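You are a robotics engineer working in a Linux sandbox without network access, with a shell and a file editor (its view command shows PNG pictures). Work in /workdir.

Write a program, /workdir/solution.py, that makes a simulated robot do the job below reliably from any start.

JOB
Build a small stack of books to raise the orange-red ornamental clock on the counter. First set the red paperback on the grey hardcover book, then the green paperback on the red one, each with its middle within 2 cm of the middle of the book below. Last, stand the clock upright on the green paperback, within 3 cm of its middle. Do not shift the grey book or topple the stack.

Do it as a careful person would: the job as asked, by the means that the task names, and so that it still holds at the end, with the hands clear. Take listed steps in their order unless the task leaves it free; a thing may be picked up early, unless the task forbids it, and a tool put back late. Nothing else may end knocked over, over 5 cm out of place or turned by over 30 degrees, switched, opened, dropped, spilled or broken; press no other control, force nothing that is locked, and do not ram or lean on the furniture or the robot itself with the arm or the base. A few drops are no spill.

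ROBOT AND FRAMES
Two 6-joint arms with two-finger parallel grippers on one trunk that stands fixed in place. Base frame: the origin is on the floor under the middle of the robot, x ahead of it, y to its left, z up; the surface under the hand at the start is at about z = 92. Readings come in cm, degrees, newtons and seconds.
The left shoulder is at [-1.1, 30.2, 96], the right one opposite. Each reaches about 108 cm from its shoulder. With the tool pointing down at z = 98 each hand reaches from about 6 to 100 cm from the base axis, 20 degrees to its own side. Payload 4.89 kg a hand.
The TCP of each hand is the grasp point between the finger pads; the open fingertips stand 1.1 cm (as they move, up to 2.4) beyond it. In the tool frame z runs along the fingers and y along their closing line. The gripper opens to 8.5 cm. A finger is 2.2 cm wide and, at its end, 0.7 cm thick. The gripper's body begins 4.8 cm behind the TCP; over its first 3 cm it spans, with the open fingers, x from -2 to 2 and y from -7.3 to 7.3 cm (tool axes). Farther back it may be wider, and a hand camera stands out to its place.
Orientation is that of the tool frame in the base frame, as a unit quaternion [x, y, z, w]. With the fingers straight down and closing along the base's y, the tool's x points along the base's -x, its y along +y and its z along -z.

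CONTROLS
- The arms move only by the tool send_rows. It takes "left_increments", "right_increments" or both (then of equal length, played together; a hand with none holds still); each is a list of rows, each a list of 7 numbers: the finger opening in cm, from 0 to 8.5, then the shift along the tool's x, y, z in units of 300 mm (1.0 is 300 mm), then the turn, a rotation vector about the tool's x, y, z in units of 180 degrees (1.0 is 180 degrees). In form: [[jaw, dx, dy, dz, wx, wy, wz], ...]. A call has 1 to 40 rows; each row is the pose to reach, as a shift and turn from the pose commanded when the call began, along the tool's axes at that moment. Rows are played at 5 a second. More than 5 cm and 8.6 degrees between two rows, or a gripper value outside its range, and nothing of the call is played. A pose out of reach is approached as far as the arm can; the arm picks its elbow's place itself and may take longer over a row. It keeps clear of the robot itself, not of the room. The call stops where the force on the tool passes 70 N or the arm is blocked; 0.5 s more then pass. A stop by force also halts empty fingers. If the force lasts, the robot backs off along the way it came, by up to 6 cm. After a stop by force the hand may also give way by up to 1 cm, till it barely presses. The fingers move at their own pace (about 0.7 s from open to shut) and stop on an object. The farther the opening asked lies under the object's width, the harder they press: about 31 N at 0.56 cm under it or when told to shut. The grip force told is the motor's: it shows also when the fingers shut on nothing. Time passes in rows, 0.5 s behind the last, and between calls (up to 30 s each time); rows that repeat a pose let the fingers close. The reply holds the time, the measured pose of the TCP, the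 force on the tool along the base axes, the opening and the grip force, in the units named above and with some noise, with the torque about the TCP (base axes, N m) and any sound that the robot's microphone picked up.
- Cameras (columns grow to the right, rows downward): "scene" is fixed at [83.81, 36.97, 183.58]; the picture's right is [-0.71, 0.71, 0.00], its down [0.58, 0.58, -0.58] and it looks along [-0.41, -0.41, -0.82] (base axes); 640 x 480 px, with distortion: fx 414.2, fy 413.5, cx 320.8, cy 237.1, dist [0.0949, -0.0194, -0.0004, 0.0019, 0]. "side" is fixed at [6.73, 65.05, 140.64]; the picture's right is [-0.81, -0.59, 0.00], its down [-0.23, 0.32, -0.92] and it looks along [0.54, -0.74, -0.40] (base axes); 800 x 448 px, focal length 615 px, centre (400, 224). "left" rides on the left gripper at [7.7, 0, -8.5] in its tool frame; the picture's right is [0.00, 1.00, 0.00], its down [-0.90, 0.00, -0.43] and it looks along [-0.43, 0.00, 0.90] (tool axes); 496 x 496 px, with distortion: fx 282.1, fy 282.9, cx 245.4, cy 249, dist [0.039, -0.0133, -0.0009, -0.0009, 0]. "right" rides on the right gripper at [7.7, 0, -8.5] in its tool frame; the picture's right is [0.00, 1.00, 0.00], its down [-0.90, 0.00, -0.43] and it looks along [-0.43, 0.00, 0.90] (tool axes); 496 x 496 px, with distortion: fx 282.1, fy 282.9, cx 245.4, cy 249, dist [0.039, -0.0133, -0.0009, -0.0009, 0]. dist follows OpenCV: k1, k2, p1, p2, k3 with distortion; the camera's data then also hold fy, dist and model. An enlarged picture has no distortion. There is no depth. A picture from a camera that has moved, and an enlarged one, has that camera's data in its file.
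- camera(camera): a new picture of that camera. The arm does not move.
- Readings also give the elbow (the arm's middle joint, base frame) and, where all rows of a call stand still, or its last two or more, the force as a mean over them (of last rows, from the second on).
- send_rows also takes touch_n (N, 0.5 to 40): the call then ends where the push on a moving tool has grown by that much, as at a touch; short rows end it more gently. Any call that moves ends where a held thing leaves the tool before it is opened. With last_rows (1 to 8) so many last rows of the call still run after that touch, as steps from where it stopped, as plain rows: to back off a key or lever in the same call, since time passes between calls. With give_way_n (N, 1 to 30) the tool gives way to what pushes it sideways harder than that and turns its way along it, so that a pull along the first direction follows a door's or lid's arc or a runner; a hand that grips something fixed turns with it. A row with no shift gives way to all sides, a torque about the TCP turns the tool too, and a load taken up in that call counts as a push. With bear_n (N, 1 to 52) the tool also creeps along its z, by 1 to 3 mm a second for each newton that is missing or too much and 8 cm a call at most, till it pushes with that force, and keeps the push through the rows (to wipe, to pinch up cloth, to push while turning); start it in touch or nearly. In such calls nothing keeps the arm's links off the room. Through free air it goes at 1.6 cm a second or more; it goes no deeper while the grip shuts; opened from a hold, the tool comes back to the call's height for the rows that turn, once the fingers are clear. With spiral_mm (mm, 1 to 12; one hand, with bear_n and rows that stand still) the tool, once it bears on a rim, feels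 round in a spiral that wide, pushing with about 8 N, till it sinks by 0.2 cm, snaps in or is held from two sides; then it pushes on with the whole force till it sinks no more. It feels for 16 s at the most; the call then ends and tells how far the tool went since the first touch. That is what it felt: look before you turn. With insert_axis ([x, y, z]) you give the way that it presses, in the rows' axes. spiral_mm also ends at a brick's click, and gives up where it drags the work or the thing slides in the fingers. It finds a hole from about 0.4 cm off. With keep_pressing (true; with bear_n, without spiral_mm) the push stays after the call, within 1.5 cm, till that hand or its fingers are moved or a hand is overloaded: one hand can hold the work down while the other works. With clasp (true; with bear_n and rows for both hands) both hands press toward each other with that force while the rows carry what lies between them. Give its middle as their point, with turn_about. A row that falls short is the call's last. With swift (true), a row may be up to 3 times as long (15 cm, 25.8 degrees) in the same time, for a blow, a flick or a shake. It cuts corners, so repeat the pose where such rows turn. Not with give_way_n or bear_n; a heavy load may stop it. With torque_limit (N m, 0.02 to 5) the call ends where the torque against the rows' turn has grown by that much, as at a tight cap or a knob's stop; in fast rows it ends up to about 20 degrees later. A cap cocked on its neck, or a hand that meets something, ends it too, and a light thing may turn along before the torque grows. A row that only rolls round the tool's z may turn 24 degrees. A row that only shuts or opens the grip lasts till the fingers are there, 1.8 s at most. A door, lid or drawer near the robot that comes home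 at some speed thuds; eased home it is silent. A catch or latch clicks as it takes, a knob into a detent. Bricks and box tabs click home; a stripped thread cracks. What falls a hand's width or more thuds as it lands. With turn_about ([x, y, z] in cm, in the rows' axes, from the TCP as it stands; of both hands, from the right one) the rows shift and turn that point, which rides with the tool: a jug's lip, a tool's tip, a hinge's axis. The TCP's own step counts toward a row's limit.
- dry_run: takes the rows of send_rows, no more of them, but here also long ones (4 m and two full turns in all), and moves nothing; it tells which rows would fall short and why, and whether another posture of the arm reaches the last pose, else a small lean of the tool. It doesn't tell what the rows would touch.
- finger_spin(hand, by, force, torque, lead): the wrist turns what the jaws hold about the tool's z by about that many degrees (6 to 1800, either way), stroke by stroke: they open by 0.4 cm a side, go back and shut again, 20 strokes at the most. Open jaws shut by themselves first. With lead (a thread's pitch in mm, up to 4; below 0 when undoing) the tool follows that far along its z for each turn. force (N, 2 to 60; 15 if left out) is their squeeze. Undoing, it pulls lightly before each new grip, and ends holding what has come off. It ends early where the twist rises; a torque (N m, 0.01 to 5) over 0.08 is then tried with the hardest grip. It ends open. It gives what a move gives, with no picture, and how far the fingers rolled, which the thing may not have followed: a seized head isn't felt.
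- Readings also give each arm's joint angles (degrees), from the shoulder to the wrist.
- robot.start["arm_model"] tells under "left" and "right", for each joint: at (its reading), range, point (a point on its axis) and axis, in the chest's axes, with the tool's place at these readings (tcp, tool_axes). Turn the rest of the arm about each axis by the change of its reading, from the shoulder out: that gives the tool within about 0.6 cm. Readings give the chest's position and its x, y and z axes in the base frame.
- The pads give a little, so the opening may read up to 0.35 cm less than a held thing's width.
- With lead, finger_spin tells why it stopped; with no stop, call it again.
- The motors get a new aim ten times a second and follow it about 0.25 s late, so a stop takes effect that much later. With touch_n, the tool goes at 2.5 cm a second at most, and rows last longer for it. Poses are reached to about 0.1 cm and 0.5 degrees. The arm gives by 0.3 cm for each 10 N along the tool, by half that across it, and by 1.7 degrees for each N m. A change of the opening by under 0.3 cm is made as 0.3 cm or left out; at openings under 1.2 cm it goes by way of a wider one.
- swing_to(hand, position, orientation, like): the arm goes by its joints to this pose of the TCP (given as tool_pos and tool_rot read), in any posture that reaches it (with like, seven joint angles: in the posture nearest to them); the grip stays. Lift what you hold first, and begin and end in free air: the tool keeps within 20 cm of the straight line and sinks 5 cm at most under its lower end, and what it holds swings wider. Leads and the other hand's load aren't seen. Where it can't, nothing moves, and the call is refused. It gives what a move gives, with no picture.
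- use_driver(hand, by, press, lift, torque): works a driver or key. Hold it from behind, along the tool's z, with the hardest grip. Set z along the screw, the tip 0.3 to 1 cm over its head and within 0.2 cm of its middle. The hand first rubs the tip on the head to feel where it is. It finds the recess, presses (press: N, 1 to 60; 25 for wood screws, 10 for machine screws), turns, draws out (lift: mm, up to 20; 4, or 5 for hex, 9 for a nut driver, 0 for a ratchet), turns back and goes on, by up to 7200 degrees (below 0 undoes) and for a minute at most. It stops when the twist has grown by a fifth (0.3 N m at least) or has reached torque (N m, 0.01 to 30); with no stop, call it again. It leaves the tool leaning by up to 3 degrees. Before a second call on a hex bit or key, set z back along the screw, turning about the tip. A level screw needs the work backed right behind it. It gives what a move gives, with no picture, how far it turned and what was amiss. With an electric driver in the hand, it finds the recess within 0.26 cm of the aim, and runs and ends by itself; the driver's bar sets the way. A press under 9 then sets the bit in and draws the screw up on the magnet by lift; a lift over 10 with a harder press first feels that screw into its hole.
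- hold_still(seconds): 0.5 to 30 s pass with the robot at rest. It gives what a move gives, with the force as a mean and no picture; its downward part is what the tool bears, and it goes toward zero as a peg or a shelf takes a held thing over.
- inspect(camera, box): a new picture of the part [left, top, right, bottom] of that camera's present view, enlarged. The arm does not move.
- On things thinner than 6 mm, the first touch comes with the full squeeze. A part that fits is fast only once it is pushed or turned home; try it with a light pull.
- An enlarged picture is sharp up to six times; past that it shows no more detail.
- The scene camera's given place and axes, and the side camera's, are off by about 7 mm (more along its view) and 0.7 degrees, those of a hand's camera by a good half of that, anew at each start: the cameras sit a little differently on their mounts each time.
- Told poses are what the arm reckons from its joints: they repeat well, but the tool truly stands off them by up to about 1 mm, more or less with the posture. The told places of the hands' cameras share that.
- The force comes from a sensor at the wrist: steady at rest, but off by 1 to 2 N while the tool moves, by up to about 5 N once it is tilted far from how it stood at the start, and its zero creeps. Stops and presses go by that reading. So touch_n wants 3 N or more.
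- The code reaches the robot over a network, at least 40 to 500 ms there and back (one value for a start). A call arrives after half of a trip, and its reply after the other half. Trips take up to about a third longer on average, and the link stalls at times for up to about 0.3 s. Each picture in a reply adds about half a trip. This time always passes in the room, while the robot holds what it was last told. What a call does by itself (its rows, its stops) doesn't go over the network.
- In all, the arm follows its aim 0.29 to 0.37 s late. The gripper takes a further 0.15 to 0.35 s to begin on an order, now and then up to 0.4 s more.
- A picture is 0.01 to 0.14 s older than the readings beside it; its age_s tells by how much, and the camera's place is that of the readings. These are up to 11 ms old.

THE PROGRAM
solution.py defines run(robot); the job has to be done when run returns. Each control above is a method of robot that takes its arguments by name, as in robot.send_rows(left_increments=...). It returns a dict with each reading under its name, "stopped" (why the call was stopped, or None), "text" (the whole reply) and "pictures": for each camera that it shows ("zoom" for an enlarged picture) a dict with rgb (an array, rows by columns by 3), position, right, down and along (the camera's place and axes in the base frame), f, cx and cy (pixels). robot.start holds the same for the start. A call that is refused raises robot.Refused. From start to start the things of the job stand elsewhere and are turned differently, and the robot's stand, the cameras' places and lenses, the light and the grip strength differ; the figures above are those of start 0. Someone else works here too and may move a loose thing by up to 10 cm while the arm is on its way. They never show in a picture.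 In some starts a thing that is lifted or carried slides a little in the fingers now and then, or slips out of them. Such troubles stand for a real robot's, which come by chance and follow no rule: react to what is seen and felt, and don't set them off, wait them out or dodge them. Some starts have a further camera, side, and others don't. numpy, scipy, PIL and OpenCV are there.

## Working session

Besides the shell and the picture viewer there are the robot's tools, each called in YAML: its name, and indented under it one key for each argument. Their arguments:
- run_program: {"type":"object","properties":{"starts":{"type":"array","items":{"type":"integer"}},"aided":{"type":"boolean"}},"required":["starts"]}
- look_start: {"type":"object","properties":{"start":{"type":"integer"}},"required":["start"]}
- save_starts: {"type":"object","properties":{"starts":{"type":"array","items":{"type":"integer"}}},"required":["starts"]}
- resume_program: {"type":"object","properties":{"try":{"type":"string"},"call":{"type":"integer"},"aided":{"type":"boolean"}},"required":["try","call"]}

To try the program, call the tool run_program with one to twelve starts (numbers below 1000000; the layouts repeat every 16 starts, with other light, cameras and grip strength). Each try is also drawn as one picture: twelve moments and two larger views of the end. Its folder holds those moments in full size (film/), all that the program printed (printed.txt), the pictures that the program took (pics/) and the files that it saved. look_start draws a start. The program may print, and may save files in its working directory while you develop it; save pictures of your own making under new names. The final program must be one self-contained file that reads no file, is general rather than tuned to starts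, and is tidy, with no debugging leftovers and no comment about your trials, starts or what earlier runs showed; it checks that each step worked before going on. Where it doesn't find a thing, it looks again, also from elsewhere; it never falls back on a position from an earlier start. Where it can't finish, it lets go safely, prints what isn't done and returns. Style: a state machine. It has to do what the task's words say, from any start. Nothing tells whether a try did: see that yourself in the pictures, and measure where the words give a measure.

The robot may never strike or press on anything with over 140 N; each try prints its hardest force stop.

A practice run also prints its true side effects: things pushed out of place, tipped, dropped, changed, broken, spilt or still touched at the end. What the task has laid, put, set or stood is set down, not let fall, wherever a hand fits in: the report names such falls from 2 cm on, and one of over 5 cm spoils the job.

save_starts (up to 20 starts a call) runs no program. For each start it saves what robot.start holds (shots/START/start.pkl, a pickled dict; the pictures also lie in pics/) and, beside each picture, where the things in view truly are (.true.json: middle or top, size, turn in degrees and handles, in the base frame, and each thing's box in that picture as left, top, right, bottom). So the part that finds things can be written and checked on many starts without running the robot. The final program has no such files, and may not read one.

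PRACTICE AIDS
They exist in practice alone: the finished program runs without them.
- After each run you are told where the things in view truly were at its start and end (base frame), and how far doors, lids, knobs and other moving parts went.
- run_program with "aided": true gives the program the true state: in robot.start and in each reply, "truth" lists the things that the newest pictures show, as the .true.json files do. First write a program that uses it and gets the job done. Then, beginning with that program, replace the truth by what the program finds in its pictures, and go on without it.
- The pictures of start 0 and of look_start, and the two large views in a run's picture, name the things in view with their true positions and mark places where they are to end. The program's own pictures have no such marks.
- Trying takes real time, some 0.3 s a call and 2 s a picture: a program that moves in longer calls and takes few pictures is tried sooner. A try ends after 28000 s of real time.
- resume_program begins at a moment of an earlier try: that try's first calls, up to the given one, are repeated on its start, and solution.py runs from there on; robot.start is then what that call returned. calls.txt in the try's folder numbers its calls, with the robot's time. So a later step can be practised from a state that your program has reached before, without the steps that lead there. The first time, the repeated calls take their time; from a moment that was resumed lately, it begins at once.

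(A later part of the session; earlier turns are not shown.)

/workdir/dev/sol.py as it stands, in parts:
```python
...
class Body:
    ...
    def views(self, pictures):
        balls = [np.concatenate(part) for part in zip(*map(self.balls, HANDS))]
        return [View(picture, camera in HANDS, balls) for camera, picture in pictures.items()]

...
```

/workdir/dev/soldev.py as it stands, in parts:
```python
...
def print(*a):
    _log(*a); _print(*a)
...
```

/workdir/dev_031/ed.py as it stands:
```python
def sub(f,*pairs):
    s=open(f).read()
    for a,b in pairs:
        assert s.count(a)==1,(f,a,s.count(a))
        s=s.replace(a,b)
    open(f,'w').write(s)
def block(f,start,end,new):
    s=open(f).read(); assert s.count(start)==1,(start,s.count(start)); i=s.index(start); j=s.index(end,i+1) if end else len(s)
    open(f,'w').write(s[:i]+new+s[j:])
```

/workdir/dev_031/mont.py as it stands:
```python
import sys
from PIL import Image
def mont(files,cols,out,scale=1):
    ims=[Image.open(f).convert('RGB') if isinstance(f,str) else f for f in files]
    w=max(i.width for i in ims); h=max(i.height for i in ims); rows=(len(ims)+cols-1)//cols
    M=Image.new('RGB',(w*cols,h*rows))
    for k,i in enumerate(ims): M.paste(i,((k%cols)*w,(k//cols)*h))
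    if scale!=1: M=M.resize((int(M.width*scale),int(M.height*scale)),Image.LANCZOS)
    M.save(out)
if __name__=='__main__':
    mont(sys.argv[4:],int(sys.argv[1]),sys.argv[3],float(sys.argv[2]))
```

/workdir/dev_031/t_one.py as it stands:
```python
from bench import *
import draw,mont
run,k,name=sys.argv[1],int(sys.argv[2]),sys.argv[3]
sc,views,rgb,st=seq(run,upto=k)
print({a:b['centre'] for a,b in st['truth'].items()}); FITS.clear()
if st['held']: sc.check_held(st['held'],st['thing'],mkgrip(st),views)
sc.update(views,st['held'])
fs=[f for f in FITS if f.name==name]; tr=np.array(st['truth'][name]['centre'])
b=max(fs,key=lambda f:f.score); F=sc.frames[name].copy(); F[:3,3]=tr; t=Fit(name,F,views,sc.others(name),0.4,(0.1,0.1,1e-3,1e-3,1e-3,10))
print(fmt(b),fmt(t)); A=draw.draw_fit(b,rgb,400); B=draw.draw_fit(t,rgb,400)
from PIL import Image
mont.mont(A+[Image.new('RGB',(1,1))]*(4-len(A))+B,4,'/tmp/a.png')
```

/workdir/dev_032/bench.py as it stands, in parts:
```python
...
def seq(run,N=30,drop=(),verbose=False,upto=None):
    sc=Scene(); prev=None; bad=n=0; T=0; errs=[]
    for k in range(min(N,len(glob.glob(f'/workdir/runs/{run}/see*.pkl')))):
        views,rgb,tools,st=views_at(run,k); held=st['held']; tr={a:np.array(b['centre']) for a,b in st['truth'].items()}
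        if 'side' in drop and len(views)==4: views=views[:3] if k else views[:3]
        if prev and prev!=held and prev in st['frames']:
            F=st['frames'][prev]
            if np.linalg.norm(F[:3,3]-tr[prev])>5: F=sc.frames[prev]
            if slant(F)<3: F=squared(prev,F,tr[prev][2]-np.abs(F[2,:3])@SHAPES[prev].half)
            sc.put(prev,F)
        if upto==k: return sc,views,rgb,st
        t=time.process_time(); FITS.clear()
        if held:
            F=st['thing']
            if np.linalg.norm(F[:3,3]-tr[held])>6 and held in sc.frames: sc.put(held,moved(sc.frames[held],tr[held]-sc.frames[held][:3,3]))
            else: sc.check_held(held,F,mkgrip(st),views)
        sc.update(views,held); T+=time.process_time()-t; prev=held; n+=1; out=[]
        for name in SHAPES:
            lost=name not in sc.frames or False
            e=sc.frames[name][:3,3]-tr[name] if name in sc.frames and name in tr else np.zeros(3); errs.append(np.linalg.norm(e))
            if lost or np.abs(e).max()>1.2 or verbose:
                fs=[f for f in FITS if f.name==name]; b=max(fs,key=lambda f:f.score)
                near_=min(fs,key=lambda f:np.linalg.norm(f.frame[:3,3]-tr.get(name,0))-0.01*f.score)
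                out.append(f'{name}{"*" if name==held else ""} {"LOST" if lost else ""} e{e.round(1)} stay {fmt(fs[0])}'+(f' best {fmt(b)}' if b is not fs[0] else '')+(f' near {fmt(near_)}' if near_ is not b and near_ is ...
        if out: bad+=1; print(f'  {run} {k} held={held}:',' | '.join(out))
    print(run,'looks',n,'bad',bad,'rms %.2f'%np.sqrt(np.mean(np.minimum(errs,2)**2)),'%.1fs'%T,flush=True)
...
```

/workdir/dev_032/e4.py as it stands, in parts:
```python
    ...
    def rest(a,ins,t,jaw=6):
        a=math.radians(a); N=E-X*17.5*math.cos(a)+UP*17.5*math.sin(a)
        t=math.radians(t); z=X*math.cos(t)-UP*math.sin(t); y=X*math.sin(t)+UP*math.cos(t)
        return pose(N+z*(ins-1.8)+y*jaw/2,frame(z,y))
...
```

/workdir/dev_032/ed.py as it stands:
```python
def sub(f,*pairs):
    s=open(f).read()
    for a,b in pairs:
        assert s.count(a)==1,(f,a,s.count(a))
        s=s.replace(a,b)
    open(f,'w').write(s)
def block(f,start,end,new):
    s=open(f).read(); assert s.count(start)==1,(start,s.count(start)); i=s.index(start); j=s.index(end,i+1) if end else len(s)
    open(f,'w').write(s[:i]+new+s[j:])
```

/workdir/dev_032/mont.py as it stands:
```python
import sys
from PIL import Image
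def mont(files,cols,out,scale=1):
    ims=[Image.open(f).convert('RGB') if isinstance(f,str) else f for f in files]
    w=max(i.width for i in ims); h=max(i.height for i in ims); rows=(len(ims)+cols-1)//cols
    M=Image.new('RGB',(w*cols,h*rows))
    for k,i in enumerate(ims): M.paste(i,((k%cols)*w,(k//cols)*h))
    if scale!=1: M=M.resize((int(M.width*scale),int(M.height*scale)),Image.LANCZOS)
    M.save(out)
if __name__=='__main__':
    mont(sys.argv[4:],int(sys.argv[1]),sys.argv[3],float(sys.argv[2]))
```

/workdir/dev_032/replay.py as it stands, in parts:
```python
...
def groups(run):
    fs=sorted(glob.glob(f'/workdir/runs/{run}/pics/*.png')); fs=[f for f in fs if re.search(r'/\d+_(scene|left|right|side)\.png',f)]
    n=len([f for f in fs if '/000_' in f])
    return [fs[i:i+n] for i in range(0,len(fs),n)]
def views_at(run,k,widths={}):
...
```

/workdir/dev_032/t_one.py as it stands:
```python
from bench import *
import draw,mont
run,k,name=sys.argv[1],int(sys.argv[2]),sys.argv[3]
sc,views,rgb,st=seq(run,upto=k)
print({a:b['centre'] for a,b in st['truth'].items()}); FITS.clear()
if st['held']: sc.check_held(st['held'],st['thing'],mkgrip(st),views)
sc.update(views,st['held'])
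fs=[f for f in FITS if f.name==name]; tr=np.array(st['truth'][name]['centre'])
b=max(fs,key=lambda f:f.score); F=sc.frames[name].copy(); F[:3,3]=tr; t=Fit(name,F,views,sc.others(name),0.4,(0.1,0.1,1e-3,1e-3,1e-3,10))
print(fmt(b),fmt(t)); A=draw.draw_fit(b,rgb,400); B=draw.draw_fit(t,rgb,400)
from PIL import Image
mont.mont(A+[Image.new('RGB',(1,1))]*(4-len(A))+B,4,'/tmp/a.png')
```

```bash
cd /workdir/dev; python3 t_one.py 033_start4 11 red; cp /tmp/a.png /tmp/a1.png; python3 mont.py 3 0.8 /tmp/b.png $(python3 -c "
from replay import *
g=groups('033_start4'); print(*g[1],*g[11])")
```

```text
  033_start4 6 held=None: red LOST e[0. 0. 0.] stay (63.7 5.3 96.9) s0 q0.35/167 sc-48 d13.2 best (66.1 5.4 101.5) s0 q0.73/105 sc55 d1.7 near (64.7 5.3 96.9) s0 q0.38/198 sc-46 d10.2
  033_start4 9 held=red: green  e[ -8.8 -16.9   4. ] stay (72.8 26.9 93.5) s0 q0.01/73 sc-72 d635.5 best (66.2 3.6 102.2) s2 q0.86/81 sc64 d0.5 near (73.2 28.3 93.5) s0 q0.03/68 sc-63 d157.5 | grey  e[ 3.1 -3.6  0. ] stay (61.9 4.6 93.6) s0 q0.69/143 sc59 d1.2 best (66.9 2.4 93.6) s0 q0.69/208 sc86 d0.9 near (63.3 6.2 93.6) s0 q0.59/167 sc35 d1.5
  033_start4 10 held=None: green LOST e[0. 0. 0.] stay (68.6 12.9 97.5) s0 q0.05/67 sc-60 d342.7 best (74.4 28.2 96.8) s1 q0.79/115 sc72 d1.2 near (72.9 28.6 93.5) s0 q0.47/168 sc-5 d1.8 | red  e[ 2.1 -1.7  0. ] stay (64.5 5.5 96.9) s0 q0.51/50 sc5 d8.7 best (66.1 4.0 96.9) s0 q0.79/64 sc44 d3.0 | grey  e[ 3.1 -3.6  0. ] stay (66.1 4.3 93.6) s0 q0.78/153 sc93 d0.9 best (66.8 1.6 93.6) s0 q0.86/134 sc102 d0.8 near (63.1 4.8 93.6) s0 q0.79/119 sc76 d0.8
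{'red': [64.0, 5.7, 96.9], 'grey': [63.8, 6.0, 93.6], 'green': [73.7, 28.0, 93.5], 'clock': [92.2, -30.4, 101.3]}
(64.5 4.8 96.9) s0 q0.93/125 sc115 d0.5 (64.0 5.7 96.9) s0 q0.61/125 sc32 d0.4
```

View /tmp/b.png

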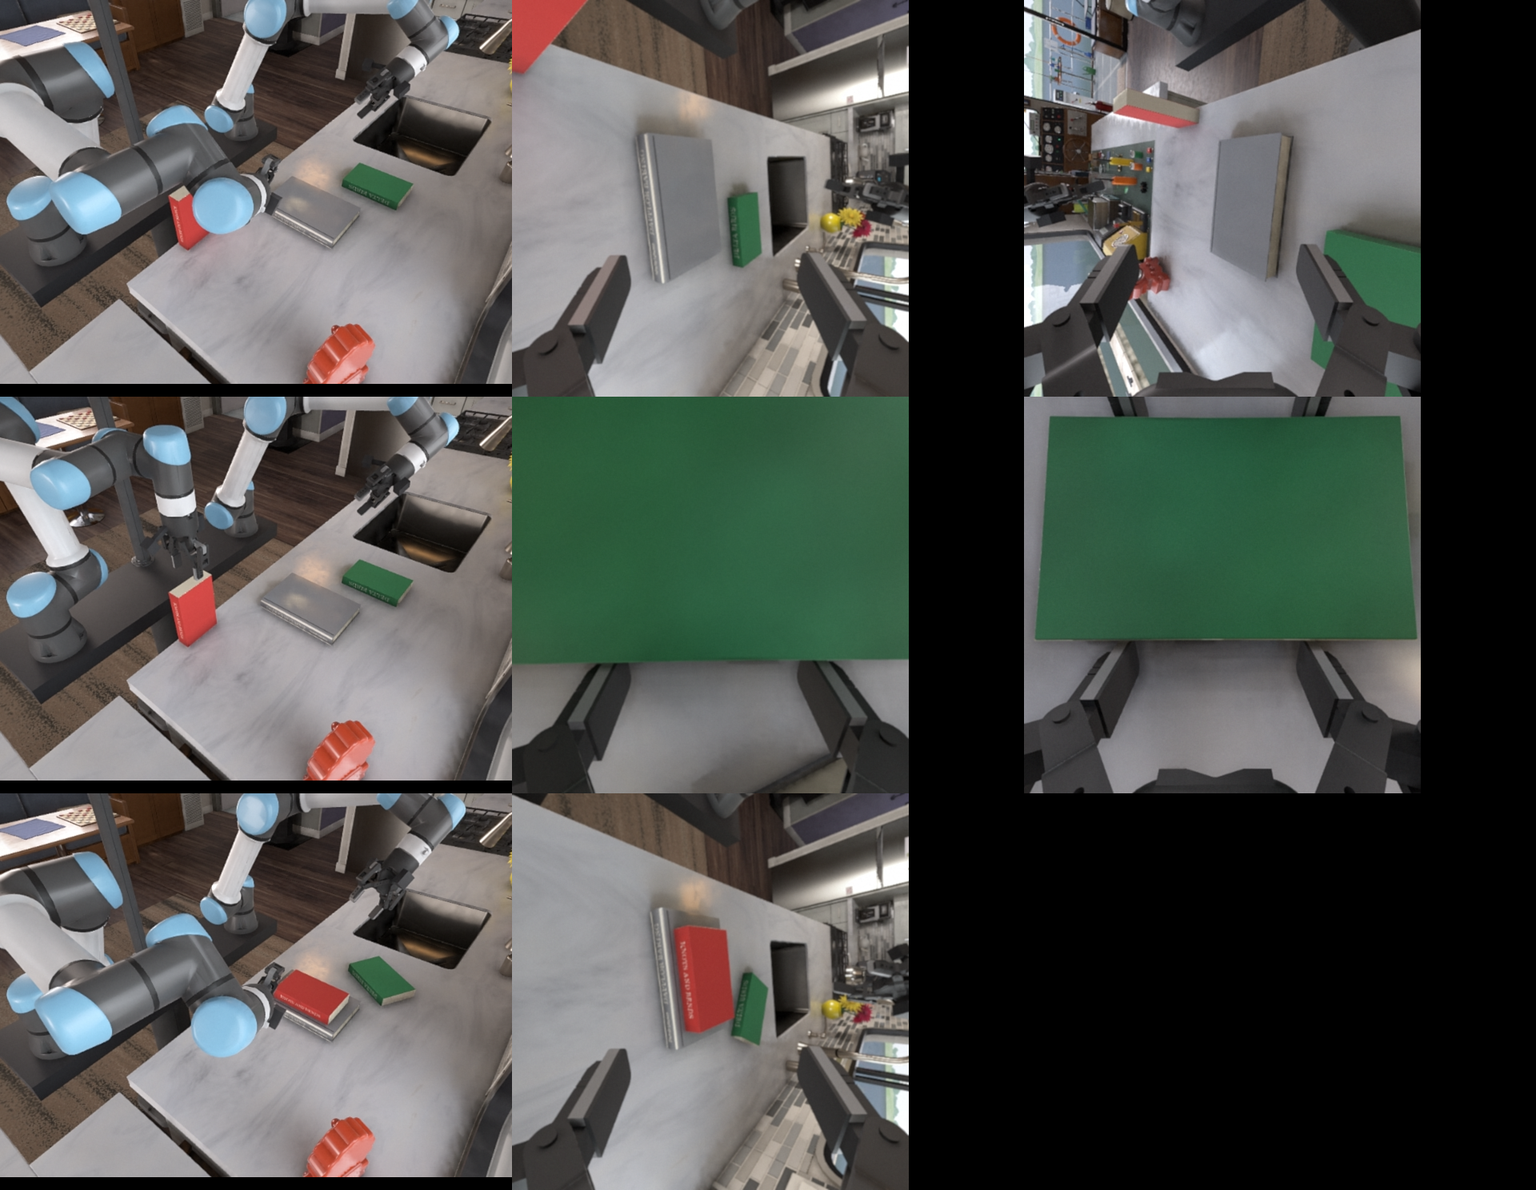

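View /tmp/a1.png

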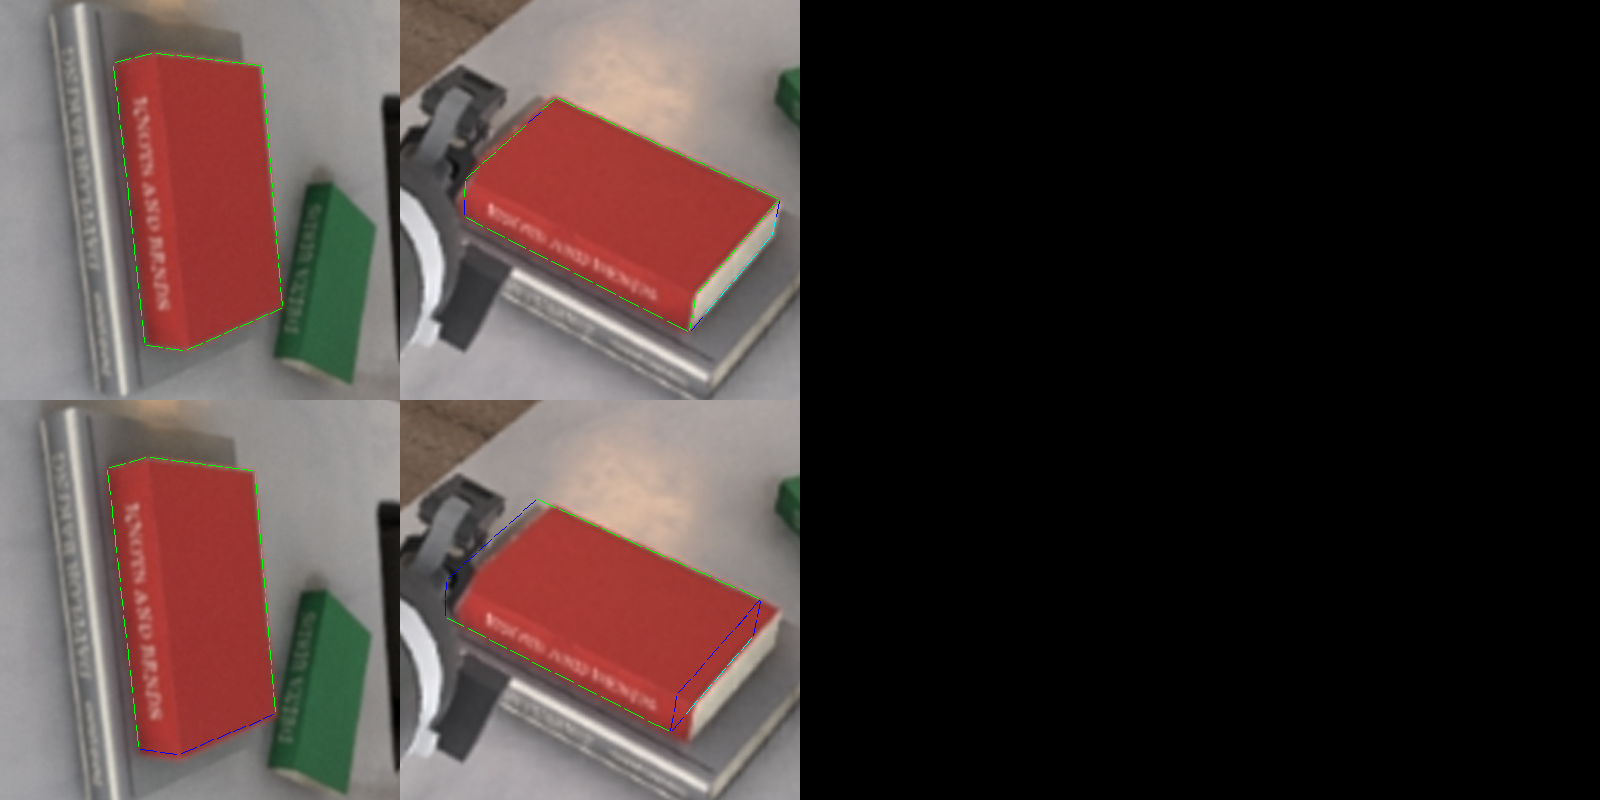

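```bash
cd /workdir/dev; python3 - <<'E'
from ed import *
sub('replay.py',
('''    n=len([f for f in fs if '/000_' in f])
    return [fs[i:i+n] for i in range(0,len(fs),n)]''','''    first=[f for f in fs if '/000_' in f]; rest=fs[len(first):]; n=len({re.search(r'_(\\w+)\\.png$',os.path.basename(f)).group(1) for f in rest}) or 4
    gs=[first]+[rest[i:i+n] for i in range(0,len(rest),n)]
    return [[f for f in g if not (f.endswith('_side.png') and (n==3 or os.environ.get('NOSIDE')))] for g in gs]'''))
sub('bench.py',("        if 'side' in drop and len(views)==4: views=views[:3] if k else views[:3]\n",""))
E
ls ../runs | grep -E '^03[123]' | tr '\n' ' '
(NOSIDE=1 python3 bench.py 20 033_start4 033_start7 033_start11 033_start6 033_start10 032_start32 032_start33 032_start34 032_start35 032_start36 > /tmp/base1.txt &  NOSIDE=1 python3 bench.py 20 032_start37 032_start39 032_start40 032_start41 032_start42 032_start43 032_start44 031_start22 031_start38 031_start54 > /tmp/base2.txt; wait); cat /tmp/base1.txt /tmp/base2.txt | cut -c1-250 | grep -v 'start4 '
```

```text
031_start22 031_start38 031_start54 031_start70 032_start32 032_start33 032_start34 032_start35 032_start36 032_start37 032_start39 032_start40 032_start41 032_start42 032_start43 032_start44 033_start10 033_start11 033_start13 033_start14 033_start15 033_start4 033_start6 033_start7   033_start7 7 held=None: grey  e[-0.4  2.9 -0. ] stay (48.5 -3.2 93.6) s0 q0.69/146 sc62 d1.0 best (48.4 -1.1 93.6) s0 q0.73/206 sc99 d0.7 near (48.5 -3.2 93.6) s0 q0.69/146 sc62 d1.0
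  033_start7 9 held=None: clock  e[-2.2 -2.1 -3. ] stay (58.5 -27.8 101.3) s0 q0.53/59 sc7 d3.3 best (60.7 -25.6 105.8) s24 q0.84/88 sc66 d4.2 near (59.2 -28.5 101.3) s0 q0.62/94 sc28 d6.8
  033_start7 10 held=red: clock  e[-2.2 -2.1 -3. ] stay (57.8 -32.7 98.3) s0 q0.59/54 sc15 d7.2 best (61.0 -25.0 106.5) s25 q0.81/102 sc70 d4.9 near (59.1 -28.7 101.3) s0 q0.54/55 sc8 d9.2 | grey  e[-1.3  0.1 -0. ] stay (48.6 -4.0 93.6) s0 q0.67/116 
  033_start7 11 held=red: clock  e[-2.2 -2.1 -3. ] stay (57.8 -32.7 98.3) s0 q0.59/54 sc15 d7.2 best (63.4 -18.4 113.0) s24 q0.80/45 sc33 d4.5 near (59.1 -28.8 101.3) s0 q0.54/55 sc9 d9.2 | grey  e[-1.5 -0.  -0. ] stay (47.1 -4.2 93.6) s0 q0.78/126 s
  033_start7 12 held=red: clock  e[-2.2 -2.1 -3. ] stay (57.8 -32.7 98.3) s0 q0.58/54 sc14 d7.4 best (61.7 -23.1 108.4) s30 q0.80/98 sc65 d5.1 near (59.5 -28.7 101.3) s0 q0.59/90 sc21 d7.7 | grey  e[-1.5 -0.  -0. ] stay (48.2 -5.3 93.6) s0 q0.85/114 
  033_start7 17 held=None: red  e[-0.1 -2.4  0. ] stay (47.3 -3.5 96.9) s0 q0.28/113 sc-47 d6.5 best (47.7 -5.5 97.6) s11 q0.67/64 sc28 d1.3 near (47.7 -3.6 97.3) s32 q0.46/88 sc-4 d3.3
  033_start7 18 held=None: red  e[ 15.  -15.5  22.3] stay (47.4 -7.1 96.9) s0 q0.04/61 sc-56 d268.4 best (62.7 -19.5 119.2) s9 q0.75/64 sc38 d4.4 near (47.5 -4.0 96.9) s0 q0.13/17 sc-12 d151.3
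  033_start7 19 held=green: red LOST e[0. 0. 0.] stay (64.5 -18.3 120.2) s14 q0.20/63 sc-37 d288.4 best (59.2 -39.8 91.1) s27 q0.61/41 sc14 d16.1 near (45.9 -2.3 103.9) s0 q0.21/42 sc-23 d58.9
033_start7 looks 20 bad 8 rms 0.95 76.7s
  033_start11 8 held=green: grey  e[-0.4 -2.5 -0. ] stay (53.7 0.9 93.6) s0 q0.66/148 sc51 d1.3 best (53.4 -1.5 93.6) s0 q0.81/141 sc93 d1.1 near (53.8 1.0 93.6) s0 q0.69/148 sc62 d1.1
  033_start11 9 held=green: red  e[-0.8 -1.5 -0. ] stay (52.6 -0.7 96.9) s0 q0.81/60 sc43 d2.8 best (53.2 -0.9 96.9) s0 q0.94/68 sc67 d1.9 near (53.8 0.8 96.9) s0 q0.80/55 sc40 d0.6 | grey  e[-0.4 -2.5 -0. ] stay (54.0 2.9 93.6) s0 q0.79/135 sc85 d0.
  033_start11 10 held=green: red  e[-0.8 -1.5 -0. ] stay (53.2 -0.8 96.9) s0 q0.90/65 sc60 d2.1 | grey  e[-0.4 -2.5 -0. ] stay (51.3 3.5 93.6) s0 q0.68/102 sc43 d1.4 best (53.4 -1.8 93.6) s0 q0.93/126 sc116 d2.1 near (53.6 -0.6 93.6) s0 q0.88/126 sc1
033_start11 looks 20 bad 3 rms 0.60 57.4s
  033_start6 0 held=None: green  e[-1.2  0.3 -1.8] stay (58.1 16.8 93.5) s0 q0.49/142 sc1 d2.8 best (57.5 18.3 91.7) s14 q0.77/165 sc96 d1.2 near (58.7 18.4 91.5) s15 q0.78/144 sc88 d1.2 | red  e[ 3.9  1.6 -1.6] stay (73.4 -41.1 100.8) s0 q0.44/141 s
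  033_start6 1 held=None: clock  e[-1.2 -0.1  0. ] stay (73.1 -40.1 101.3) s0 q0.79/115 sc74 d2.1
  033_start6 2 held=None: clock  e[-1.3 -0.   0. ] stay (73.1 -40.0 101.3) s0 q0.78/69 sc45 d2.2
  033_start6 3 held=None: clock  e[-1.3  0.1  0. ] stay (73.1 -40.0 101.3) s0 q0.77/91 sc55 d2.3
  033_start6 4 held=None: clock  e[-1.3  0.2  0. ] stay (73.1 -39.6 101.3) s0 q0.77/125 sc73 d2.3
  033_start6 5 held=red: clock  e[-1.3  0.3  0. ] stay (73.1 -39.5 101.3) s0 q0.77/119 sc71 d2.4
  033_start6 6 held=red: green  e[-1.2 -0.9 -1.2] stay (57.2 16.4 91.9) s14 q0.68/124 sc51 d1.5 near (58.2 19.5 93.5) s0 q0.41/129 sc-19 d4.5 | clock  e[-1.3  0.4  0. ] stay (73.1 -39.5 101.3) s0 q0.80/136 sc88 d2.3
  033_start6 7 held=red: green  e[-3.7 -0.7 -1.3] stay (56.6 17.7 97.2) s41 q0.48/84 sc1 d6.1 best (55.0 17.3 92.2) s33 q0.73/108 sc55 d1.7 near (57.5 16.8 92.3) s14 q0.50/86 sc3 d1.4 | clock  e[-1.3  0.4  0. ] stay (73.9 -40.5 101.3) s0 q0.66/128 sc
  033_start6 8 held=red: green  e[-3.  -1.5 -3. ] stay (56.7 15.6 88.6) s29 q0.73/89 sc46 d1.8 best (56.7 15.5 88.4) s29 q0.74/87 sc47 d1.7 near (55.8 18.1 93.5) s0 q0.20/47 sc-27 d19.3 | clock  e[-1.3  0.4  0. ] stay (73.6 -40.0 101.3) s0 q0.64/180 
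  033_start6 9 held=None: green  e[-3.5  2.1 -2.6] stay (55.2 20.1 90.9) s9 q0.64/126 sc42 d1.7 best (57.8 17.3 92.8) s14 q0.74/193 sc97 d0.9 near (58.3 18.1 92.7) s0 q0.83/109 sc79 d0.7 | clock  e[-1.3  0.5 -0. ] stay (73.2 -39.3 101.3) s0 q0.74/171
  033_start6 10 held=None: clock  e[-1.3  0.5 -0. ] stay (75.1 -39.6 101.3) s0 q0.81/80 sc55 d5.5 best (74.4 -39.9 104.5) s0 q0.83/82 sc61 d5.3
  033_start6 11 held=None: clock  e[-1.3  0.5 -0. ] stay (75.1 -39.5 101.3) s0 q0.81/80 sc56 d5.4 best (73.3 -40.3 101.3) s0 q0.82/82 sc59 d0.6
  033_start6 12 held=None: clock  e[-1.3  0.5 -0. ] stay (75.1 -39.6 101.3) s0 q0.82/80 sc58 d5.3 best (73.3 -40.3 101.3) s0 q0.83/82 sc61 d0.6 near (75.0 -39.7 101.3) s0 q0.86/64 sc52 d4.9
  033_start6 13 held=None: clock  e[-1.3  0.5 -0. ] stay (75.0 -39.6 101.3) s0 q0.82/80 sc57 d5.4 best (74.5 -39.8 104.1) s0 q0.83/82 sc62 d5.2 near (75.0 -39.8 101.3) s0 q0.85/64 sc51 d5.0
  033_start6 14 held=green: clock  e[-1.3  0.5 -0. ] stay (75.0 -39.6 101.3) s0 q0.81/80 sc57 d5.4 best (74.5 -39.9 104.5) s0 q0.85/82 sc64 d5.0 near (75.1 -39.6 101.3) s0 q0.82/80 sc58 d5.3
  033_start6 15 held=green: clock  e[-1.3  0.5 -0. ] stay (75.0 -39.7 101.3) s0 q0.82/80 sc58 d5.3 best (73.3 -40.3 101.3) s0 q0.83/82 sc61 d0.6
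  033_start6 16 held=None: clock  e[-1.3  0.5 -0. ] stay (73.2 -40.1 101.3) s0 q0.79/117 sc74 d2.1
033_start6 looks 20 bad 17 rms 1.04 68.7s
033_start10 looks 16 bad 0 rms 0.63 48.3s
  032_start32 2 held=None: grey  e[ 0.2  2.5 -0. ] stay (49.0 0.8 93.6) s0 q0.77/358 sc203 d0.6 best (49.0 3.5 93.6) s0 q0.82/354 sc234 d0.5 near (49.0 1.1 93.6) s0 q0.78/356 sc204 d0.6
  032_start32 10 held=green: grey  e[-0.8 -1.6 -0. ] stay (48.1 0.7 93.6) s0 q0.63/59 sc20 d5.7 best (48.0 -0.7 93.6) s0 q0.86/62 sc51 d3.0 near (48.6 1.0 93.6) s0 q0.62/57 sc19 d5.8
  032_start32 11 held=None: grey  e[-0.2  1.5 -0. ] stay (48.5 -0.1 93.6) s0 q0.62/301 sc77 d1.0 best (48.6 2.5 93.6) s0 q0.80/318 sc196 d0.6
  032_start32 18 held=green: grey  e[ 2.2 -1.8 -0. ] stay (48.8 1.0 93.6) s0 q0.66/141 sc50 d1.2 best (51.0 -0.8 93.6) s0 q0.83/117 sc83 d0.9 near (48.9 1.1 93.6) s0 q0.75/122 sc66 d0.8
032_start32 looks 20 bad 4 rms 0.59 32.5s
  032_start33 3 held=red: red*  e[-0.7 -0.7  1.4] stay (50.3 -19.2 108.2) s31 q0.63/146 sc43 d0.7 best (50.3 -19.2 108.4) s30 q0.71/150 sc70 d0.5 near (51.0 -19.4 106.8) s31 q0.70/142 sc61 d0.5
032_start33 looks 20 bad 1 rms 0.44 39.6s
032_start34 looks 14 bad 0 rms 0.29 43.1s
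032_start35 looks 16 bad 0 rms 0.44 38.8s
032_start36 looks 17 bad 0 rms 0.37 33.4s
  032_start37 11 held=None: clock  e[ 0.  -1.2  0. ] stay (89.7 -27.9 101.3) s0 q0.77/149 sc87 d1.9
  032_start37 12 held=None: clock  e[ 0.  -1.2  0. ] stay (91.4 -26.4 101.3) s0 q0.84/73 sc56 d3.6 best (90.2 -25.9 104.3) s0 q0.84/76 sc59 d3.7 near (89.6 -27.4 101.3) s0 q0.82/76 sc56 d0.6
  032_start37 13 held=red: clock  e[ 0.  -1.2  0. ] stay (91.4 -26.4 101.3) s0 q0.83/76 sc57 d3.6 best (91.4 -26.4 101.3) s0 q0.83/76 sc57 d3.6 near (89.6 -27.4 101.3) s0 q0.84/75 sc57 d0.6
  032_start37 14 held=red: clock  e[ 0.  -1.2  0. ] stay (91.5 -26.5 101.3) s0 q0.83/76 sc56 d3.7 best (90.2 -26.1 104.3) s0 q0.85/74 sc58 d3.7 near (89.6 -27.4 101.3) s0 q0.82/75 sc55 d0.6
  032_start37 15 held=None: clock  e[ 0.  -1.2  0. ] stay (89.8 -25.2 101.3) s0 q0.86/112 sc87 d1.6 best (89.8 -27.2 101.3) s0 q0.85/117 sc88 d0.5
  032_start37 16 held=None: clock  e[ 0.  -1.2  0. ] stay (91.3 -26.3 101.3) s0 q0.82/76 sc54 d3.8 best (90.1 -25.7 104.3) s0 q0.84/76 sc58 d3.8 near (89.6 -27.4 101.3) s0 q0.82/75 sc54 d0.6
  032_start37 17 held=green: clock  e[ 0.  -1.2  0. ] stay (91.4 -26.3 101.3) s0 q0.84/76 sc58 d3.6 near (89.6 -27.4 101.3) s0 q0.83/76 sc57 d0.6
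  032_start37 18 held=green: clock  e[ 0.  -1.2  0. ] stay (91.4 -26.3 101.3) s0 q0.83/76 sc56 d3.7 best (91.4 -26.3 101.3) s0 q0.83/76 sc56 d3.7 near (89.6 -27.4 101.3) s0 q0.82/75 sc55 d0.6
  032_start37 19 held=None: clock  e[ 0.  -1.2  0. ] stay (89.8 -25.1 101.3) s0 q0.87/110 sc89 d1.6 best (89.8 -25.2 101.3) s0 q0.87/110 sc89 d1.6 near (89.8 -27.2 101.3) s0 q0.85/115 sc87 d0.5
032_start37 looks 20 bad 9 rms 0.81 36.6s
032_start39 looks 19 bad 0 rms 0.60 52.4s
  032_start40 8 held=green: red  e[ 3.4  0.5 -0. ] stay (49.6 0.9 96.9) s0 q0.00/0 sc0 d1000.0 near (46.6 0.9 96.9) s0 q0.00/0 sc0 d1000.0
  032_start40 9 held=green: red  e[ 3.4  0.5 -0. ] stay (49.6 0.9 96.9) s0 q0.00/0 sc0 d1000.0 best (46.0 0.7 96.5) s0 q0.80/16 sc16 d7.1 near (46.4 0.7 96.9) s0 q0.71/16 sc12 d1.0 | grey  e[-2.2  0.2 -0. ] stay (48.1 1.2 93.6) s0 q0.62/21 sc10 d1.4 
  032_start40 10 held=None: red  e[ 3.4  0.5 -0. ] stay (46.6 0.7 96.9) s0 q0.93/112 sc105 d0.5 best (46.6 0.7 96.9) s0 q0.93/112 sc105 d0.5 | grey  e[-1.9  0.3 -0. ] stay (47.0 1.3 93.6) s0 q0.84/333 sc233 d0.6
  032_start40 11 held=None: grey  e[-1.9  0.3 -0. ] stay (47.1 1.3 93.6) s0 q0.76/81 sc49 d0.8
  032_start40 12 held=green: grey  e[-1.9  0.3 -0. ] stay (45.4 5.2 93.6) s0 q0.41/16 sc0 d23.4 best (49.5 1.4 93.6) s0 q0.91/38 sc38 d2.3
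  032_start40 13 held=green: grey  e[-1.9  0.3 -0. ] stay (46.3 3.7 93.6) s0 q0.37/19 sc-2 d18.9 best (46.9 1.3 93.6) s0 q0.86/24 sc24 d0.6
  032_start40 14 held=None: grey  e[-1.9  0.3 -0. ] stay (49.2 1.2 93.6) s0 q0.86/338 sc248 d0.5 best (49.2 1.2 93.6) s0 q0.89/338 sc272 d0.5
  032_start40 15 held=None: grey  e[-1.9  0.3 -0. ] stay (48.4 1.5 93.6) s0 q0.86/149 sc114 d0.5
  032_start40 16 held=red: grey  e[-1.9  0.3 -0. ] stay (45.3 1.5 93.6) s0 q0.85/36 sc32 d0.6 near (48.7 1.4 93.6) s0 q0.75/34 sc23 d0.6
  032_start40 17 held=red: grey  e[-1.9  0.3 -0. ] stay (46.9 1.3 93.6) s0 q0.00/0 sc0 d1000.0 best (43.8 1.7 93.6) s0 q0.82/19 sc18 d0.7 near (49.9 1.3 93.6) s0 q0.00/0 sc0 d1000.0
  032_start40 18 held=None: grey  e[-1.9  0.2 -0. ] stay (46.8 1.1 93.6) s0 q0.75/343 sc180 d0.8
032_start40 looks 20 bad 11 rms 0.89 29.5s
  032_start41 7 held=None: red  e[ 0.5 -3.6 -0. ] stay (49.5 6.1 96.9) s0 q0.71/58 sc30 d1.4 best (49.7 2.1 96.9) s0 q0.83/74 sc56 d3.3 near (49.5 6.1 96.9) s0 q0.74/55 sc32 d1.3 | clock  e[-0.5 -4.  -3. ] stay (71.4 -28.7 101.3) s0 q0.50/45 sc4 d7.4
  032_start41 8 held=green: red  e[ 0.5 -3.6 -0. ] stay (49.6 2.0 96.9) s0 q0.63/74 sc24 d6.0 best (48.9 3.2 96.7) s14 q0.73/49 sc28 d6.2 near (49.4 4.4 96.9) s0 q0.78/34 sc25 d4.1 | clock  e[-0.5 -4.1 -3. ] stay (70.4 -31.7 98.3) s0 q0.67/69 sc29 d4
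  032_start41 9 held=green: red  e[ 0.5 -3.6 -0. ] stay (49.7 2.0 96.9) s0 q0.48/76 sc1 d10.7 best (49.4 2.1 98.2) s10 q0.60/63 sc17 d11.2 near (49.4 4.3 96.9) s0 q0.48/45 sc2 d10.8 | clock  e[-0.5 -4.1 -3. ] stay (70.4 -31.7 98.3) s0 q0.67/69 sc28 d
  032_start41 10 held=None: red  e[ 0.  -2.6 -0. ] stay (49.2 3.1 96.9) s0 q0.70/95 sc43 d1.3 best (49.2 3.1 96.9) s0 q0.77/91 sc55 d1.0 near (48.8 5.9 96.9) s0 q0.88/56 sc50 d0.5
  032_start41 11 held=None: red  e[ 0.1 -2.7 -0. ] stay (49.9 1.2 96.9) s0 q0.78/46 sc31 d3.1 best (49.9 1.2 96.9) s0 q0.78/46 sc31 d3.1 near (49.1 5.5 96.9) s0 q0.75/27 sc20 d1.1
  032_start41 12 held=clock: red  e[ 0.1 -2.5 -0. ] stay (49.4 3.8 96.9) s0 q0.57/72 sc14 d1.9 best (48.9 5.7 96.9) s0 q0.86/35 sc32 d0.6 near (49.0 5.6 96.9) s0 q0.84/35 sc31 d0.7
032_start41 looks 16 bad 6 rms 0.81 55.2s
  032_start42 3 held=red: red*  e[-0.9  1.3  1.6] stay (53.9 -16.4 107.1) s30 q0.26/53 sc-24 d6.9 best (53.8 -16.7 107.2) s29 q0.77/52 sc34 d0.5 near (54.5 -16.9 105.9) s31 q0.72/27 sc17 d0.8
032_start42 looks 19 bad 1 rms 0.45 41.2s
032_start43 looks 16 bad 0 rms 0.43 46.0s
  032_start44 0 held=None: grey  e[-0.2  1.3 -0. ] stay (48.6 7.3 93.6) s0 q0.86/425 sc317 d0.5
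032_start44 looks 19 bad 1 rms 0.60 56.6s
  031_start22 0 held=None: red  e[ 0.5 -6.7 -2.6] stay (74.6 -43.5 97.5) s0 q0.43/93 sc-9 d4.1 best (62.1 -108.7 85.2) s22 q0.81/113 sc76 d4.3 near (63.0 -103.7 89.7) s0 q0.65/79 sc29 d10.2
  031_start22 1 held=None: grey  e[ 0.5  1.3 -0. ] stay (49.2 -2.7 93.6) s0 q0.76/244 sc130 d0.7 best (49.2 -2.7 93.6) s0 q0.79/244 sc150 d0.6 near (49.3 -3.8 93.6) s0 q0.70/243 sc102 d0.8
  031_start22 2 held=None: red  e[0.3 0.2 1.2] stay (62.3 -104.4 87.7) s19 q0.94/191 sc177 d0.6 best (62.3 -104.4 87.7) s19 q0.95/191 sc177 d0.6 | grey  e[ 0.5  1.4 -0. ] stay (49.3 -2.4 93.6) s0 q0.75/244 sc127 d0.7 best (49.2 -2.7 93.6) s0 q0.75/24
  031_start22 3 held=None: grey  e[ 0.5  1.8 -0. ] stay (49.1 -1.6 93.6) s0 q0.77/276 sc155 d0.7 best (47.4 -5.0 93.6) s0 q0.77/282 sc159 d0.8 near (48.8 -4.6 93.6) s0 q0.77/276 sc155 d0.7
  031_start22 4 held=red: grey  e[0.4 2.1 0. ] stay (49.1 -1.6 93.6) s0 q0.78/276 sc158 d0.7 best (49.1 -1.6 93.6) s0 q0.78/276 sc158 d0.7 near (48.8 -4.6 93.6) s0 q0.76/276 sc149 d0.8
  031_start22 5 held=red: grey  e[0.5 2.3 0. ] stay (49.2 -1.5 93.6) s0 q0.75/295 sc154 d0.7 best (47.0 -1.4 93.6) s0 q0.76/294 sc156 d0.7 near (48.9 -4.6 93.6) s0 q0.75/292 sc152 d0.7
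  031_start22 6 held=red: grey  e[0.4 2.2 0. ] stay (49.0 -2.0 93.6) s0 q0.73/232 sc113 d1.0 best (49.0 -3.9 93.6) s0 q0.79/229 sc140 d0.9
  031_start22 7 held=red: grey  e[0.4 2.1 0. ] stay (48.9 -2.6 93.6) s0 q0.73/225 sc111 d1.0 best (48.9 -4.4 93.6) s0 q0.82/217 sc147 d0.8
031_start22 looks 20 bad 8 rms 0.80 69.1s
  031_start38 0 held=None: red  e[4.6 9.9 4.7] stay (75.3 -43.8 97.5) s0 q0.37/105 sc-24 d6.0 best (64.7 -114.4 81.5) s15 q0.85/85 sc67 d7.5 near (66.5 -100.7 87.8) s17 q0.74/116 sc63 d5.1 | grey  e[ 0.3  1.4 -0. ] stay (49.0 -2.6 93.6) s0 q0.70/271 
  031_start38 1 held=None: grey  e[ 0.3  1.4 -0. ] stay (49.0 -2.6 93.6) s0 q0.70/271 sc115 d1.0 best (49.0 -2.6 93.6) s0 q0.70/271 sc115 d1.0 near (49.0 -4.8 93.6) s0 q0.64/270 sc82 d1.4
  031_start38 2 held=None: grey  e[ 0.3  1.4 -0. ] stay (49.0 -2.6 93.6) s0 q0.71/271 sc119 d1.0 best (49.0 -2.6 93.6) s0 q0.72/271 sc124 d0.9 near (49.0 -2.6 93.6) s0 q0.72/271 sc124 d0.9
  031_start38 14 held=green: grey  e[-1.9  1.2 -0. ] stay (48.3 -4.5 93.6) s0 q0.55/110 sc15 d1.8 best (46.9 -2.8 93.6) s0 q0.76/137 sc76 d0.8
  031_start38 15 held=None: grey  e[-1.5  1.3 -0. ] stay (47.9 -2.7 93.6) s0 q0.68/324 sc123 d0.9 best (49.0 -2.5 93.6) s0 q0.79/326 sc198 d0.6 near (49.1 -2.9 93.6) s0 q0.77/326 sc182 d0.7
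  031_start38 16 held=None: red  e[-0.3  2.6 -0. ] stay (49.1 -2.2 96.9) s0 q0.69/54 sc26 d1.3 best (48.9 0.7 96.9) s0 q0.84/92 sc70 d0.8 near (49.1 -2.2 96.9) s0 q0.87/50 sc43 d0.8 | grey  e[-1.5  1.3 -0. ] stay (48.5 -3.9 93.6) s0 q0.57/100 sc19 d1
  031_start38 17 held=clock: red  e[ 0.1  2.6 -0. ] stay (49.5 0.7 96.9) s0 q0.84/99 sc74 d0.8 near (49.2 -1.5 96.9) s0 q0.91/56 sc53 d0.5
  031_start38 18 held=clock: red  e[-0.   2.6 -0. ] stay (48.9 0.7 96.9) s0 q0.73/107 sc55 d1.1 best (49.0 -0.8 95.9) s6 q0.87/99 sc81 d0.8 near (49.1 -2.2 96.9) s0 q0.87/50 sc43 d0.8
  031_start38 19 held=clock: red  e[-0.1  2.6 -0. ] stay (48.9 0.7 96.9) s0 q0.74/105 sc56 d1.1 best (49.0 -0.7 96.0) s6 q0.86/100 sc78 d1.0 near (49.1 -2.2 96.9) s0 q0.87/50 sc43 d0.8
031_start38 looks 20 bad 9 rms 0.77 45.7s
  031_start54 0 held=None: red  e[ 1.7  1.  -0.6] stay (75.2 -40.8 100.7) s0 q0.53/117 sc11 d3.2 best (63.9 -103.3 85.8) s38 q0.93/121 sc111 d1.9 near (63.8 -103.3 85.8) s38 q0.93/120 sc111 d1.9
  031_start54 4 held=red: red*  e[1.6 0.1 0.9] stay (53.8 -51.7 106.9) s42 q0.80/131 sc83 d1.5
  031_start54 6 held=red: red*  e[0.4 1.2 0.9] stay (49.1 -5.4 104.5) s35 q0.81/65 sc47 d2.6
031_start54 looks 20 bad 3 rms 0.58 41.5s
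```

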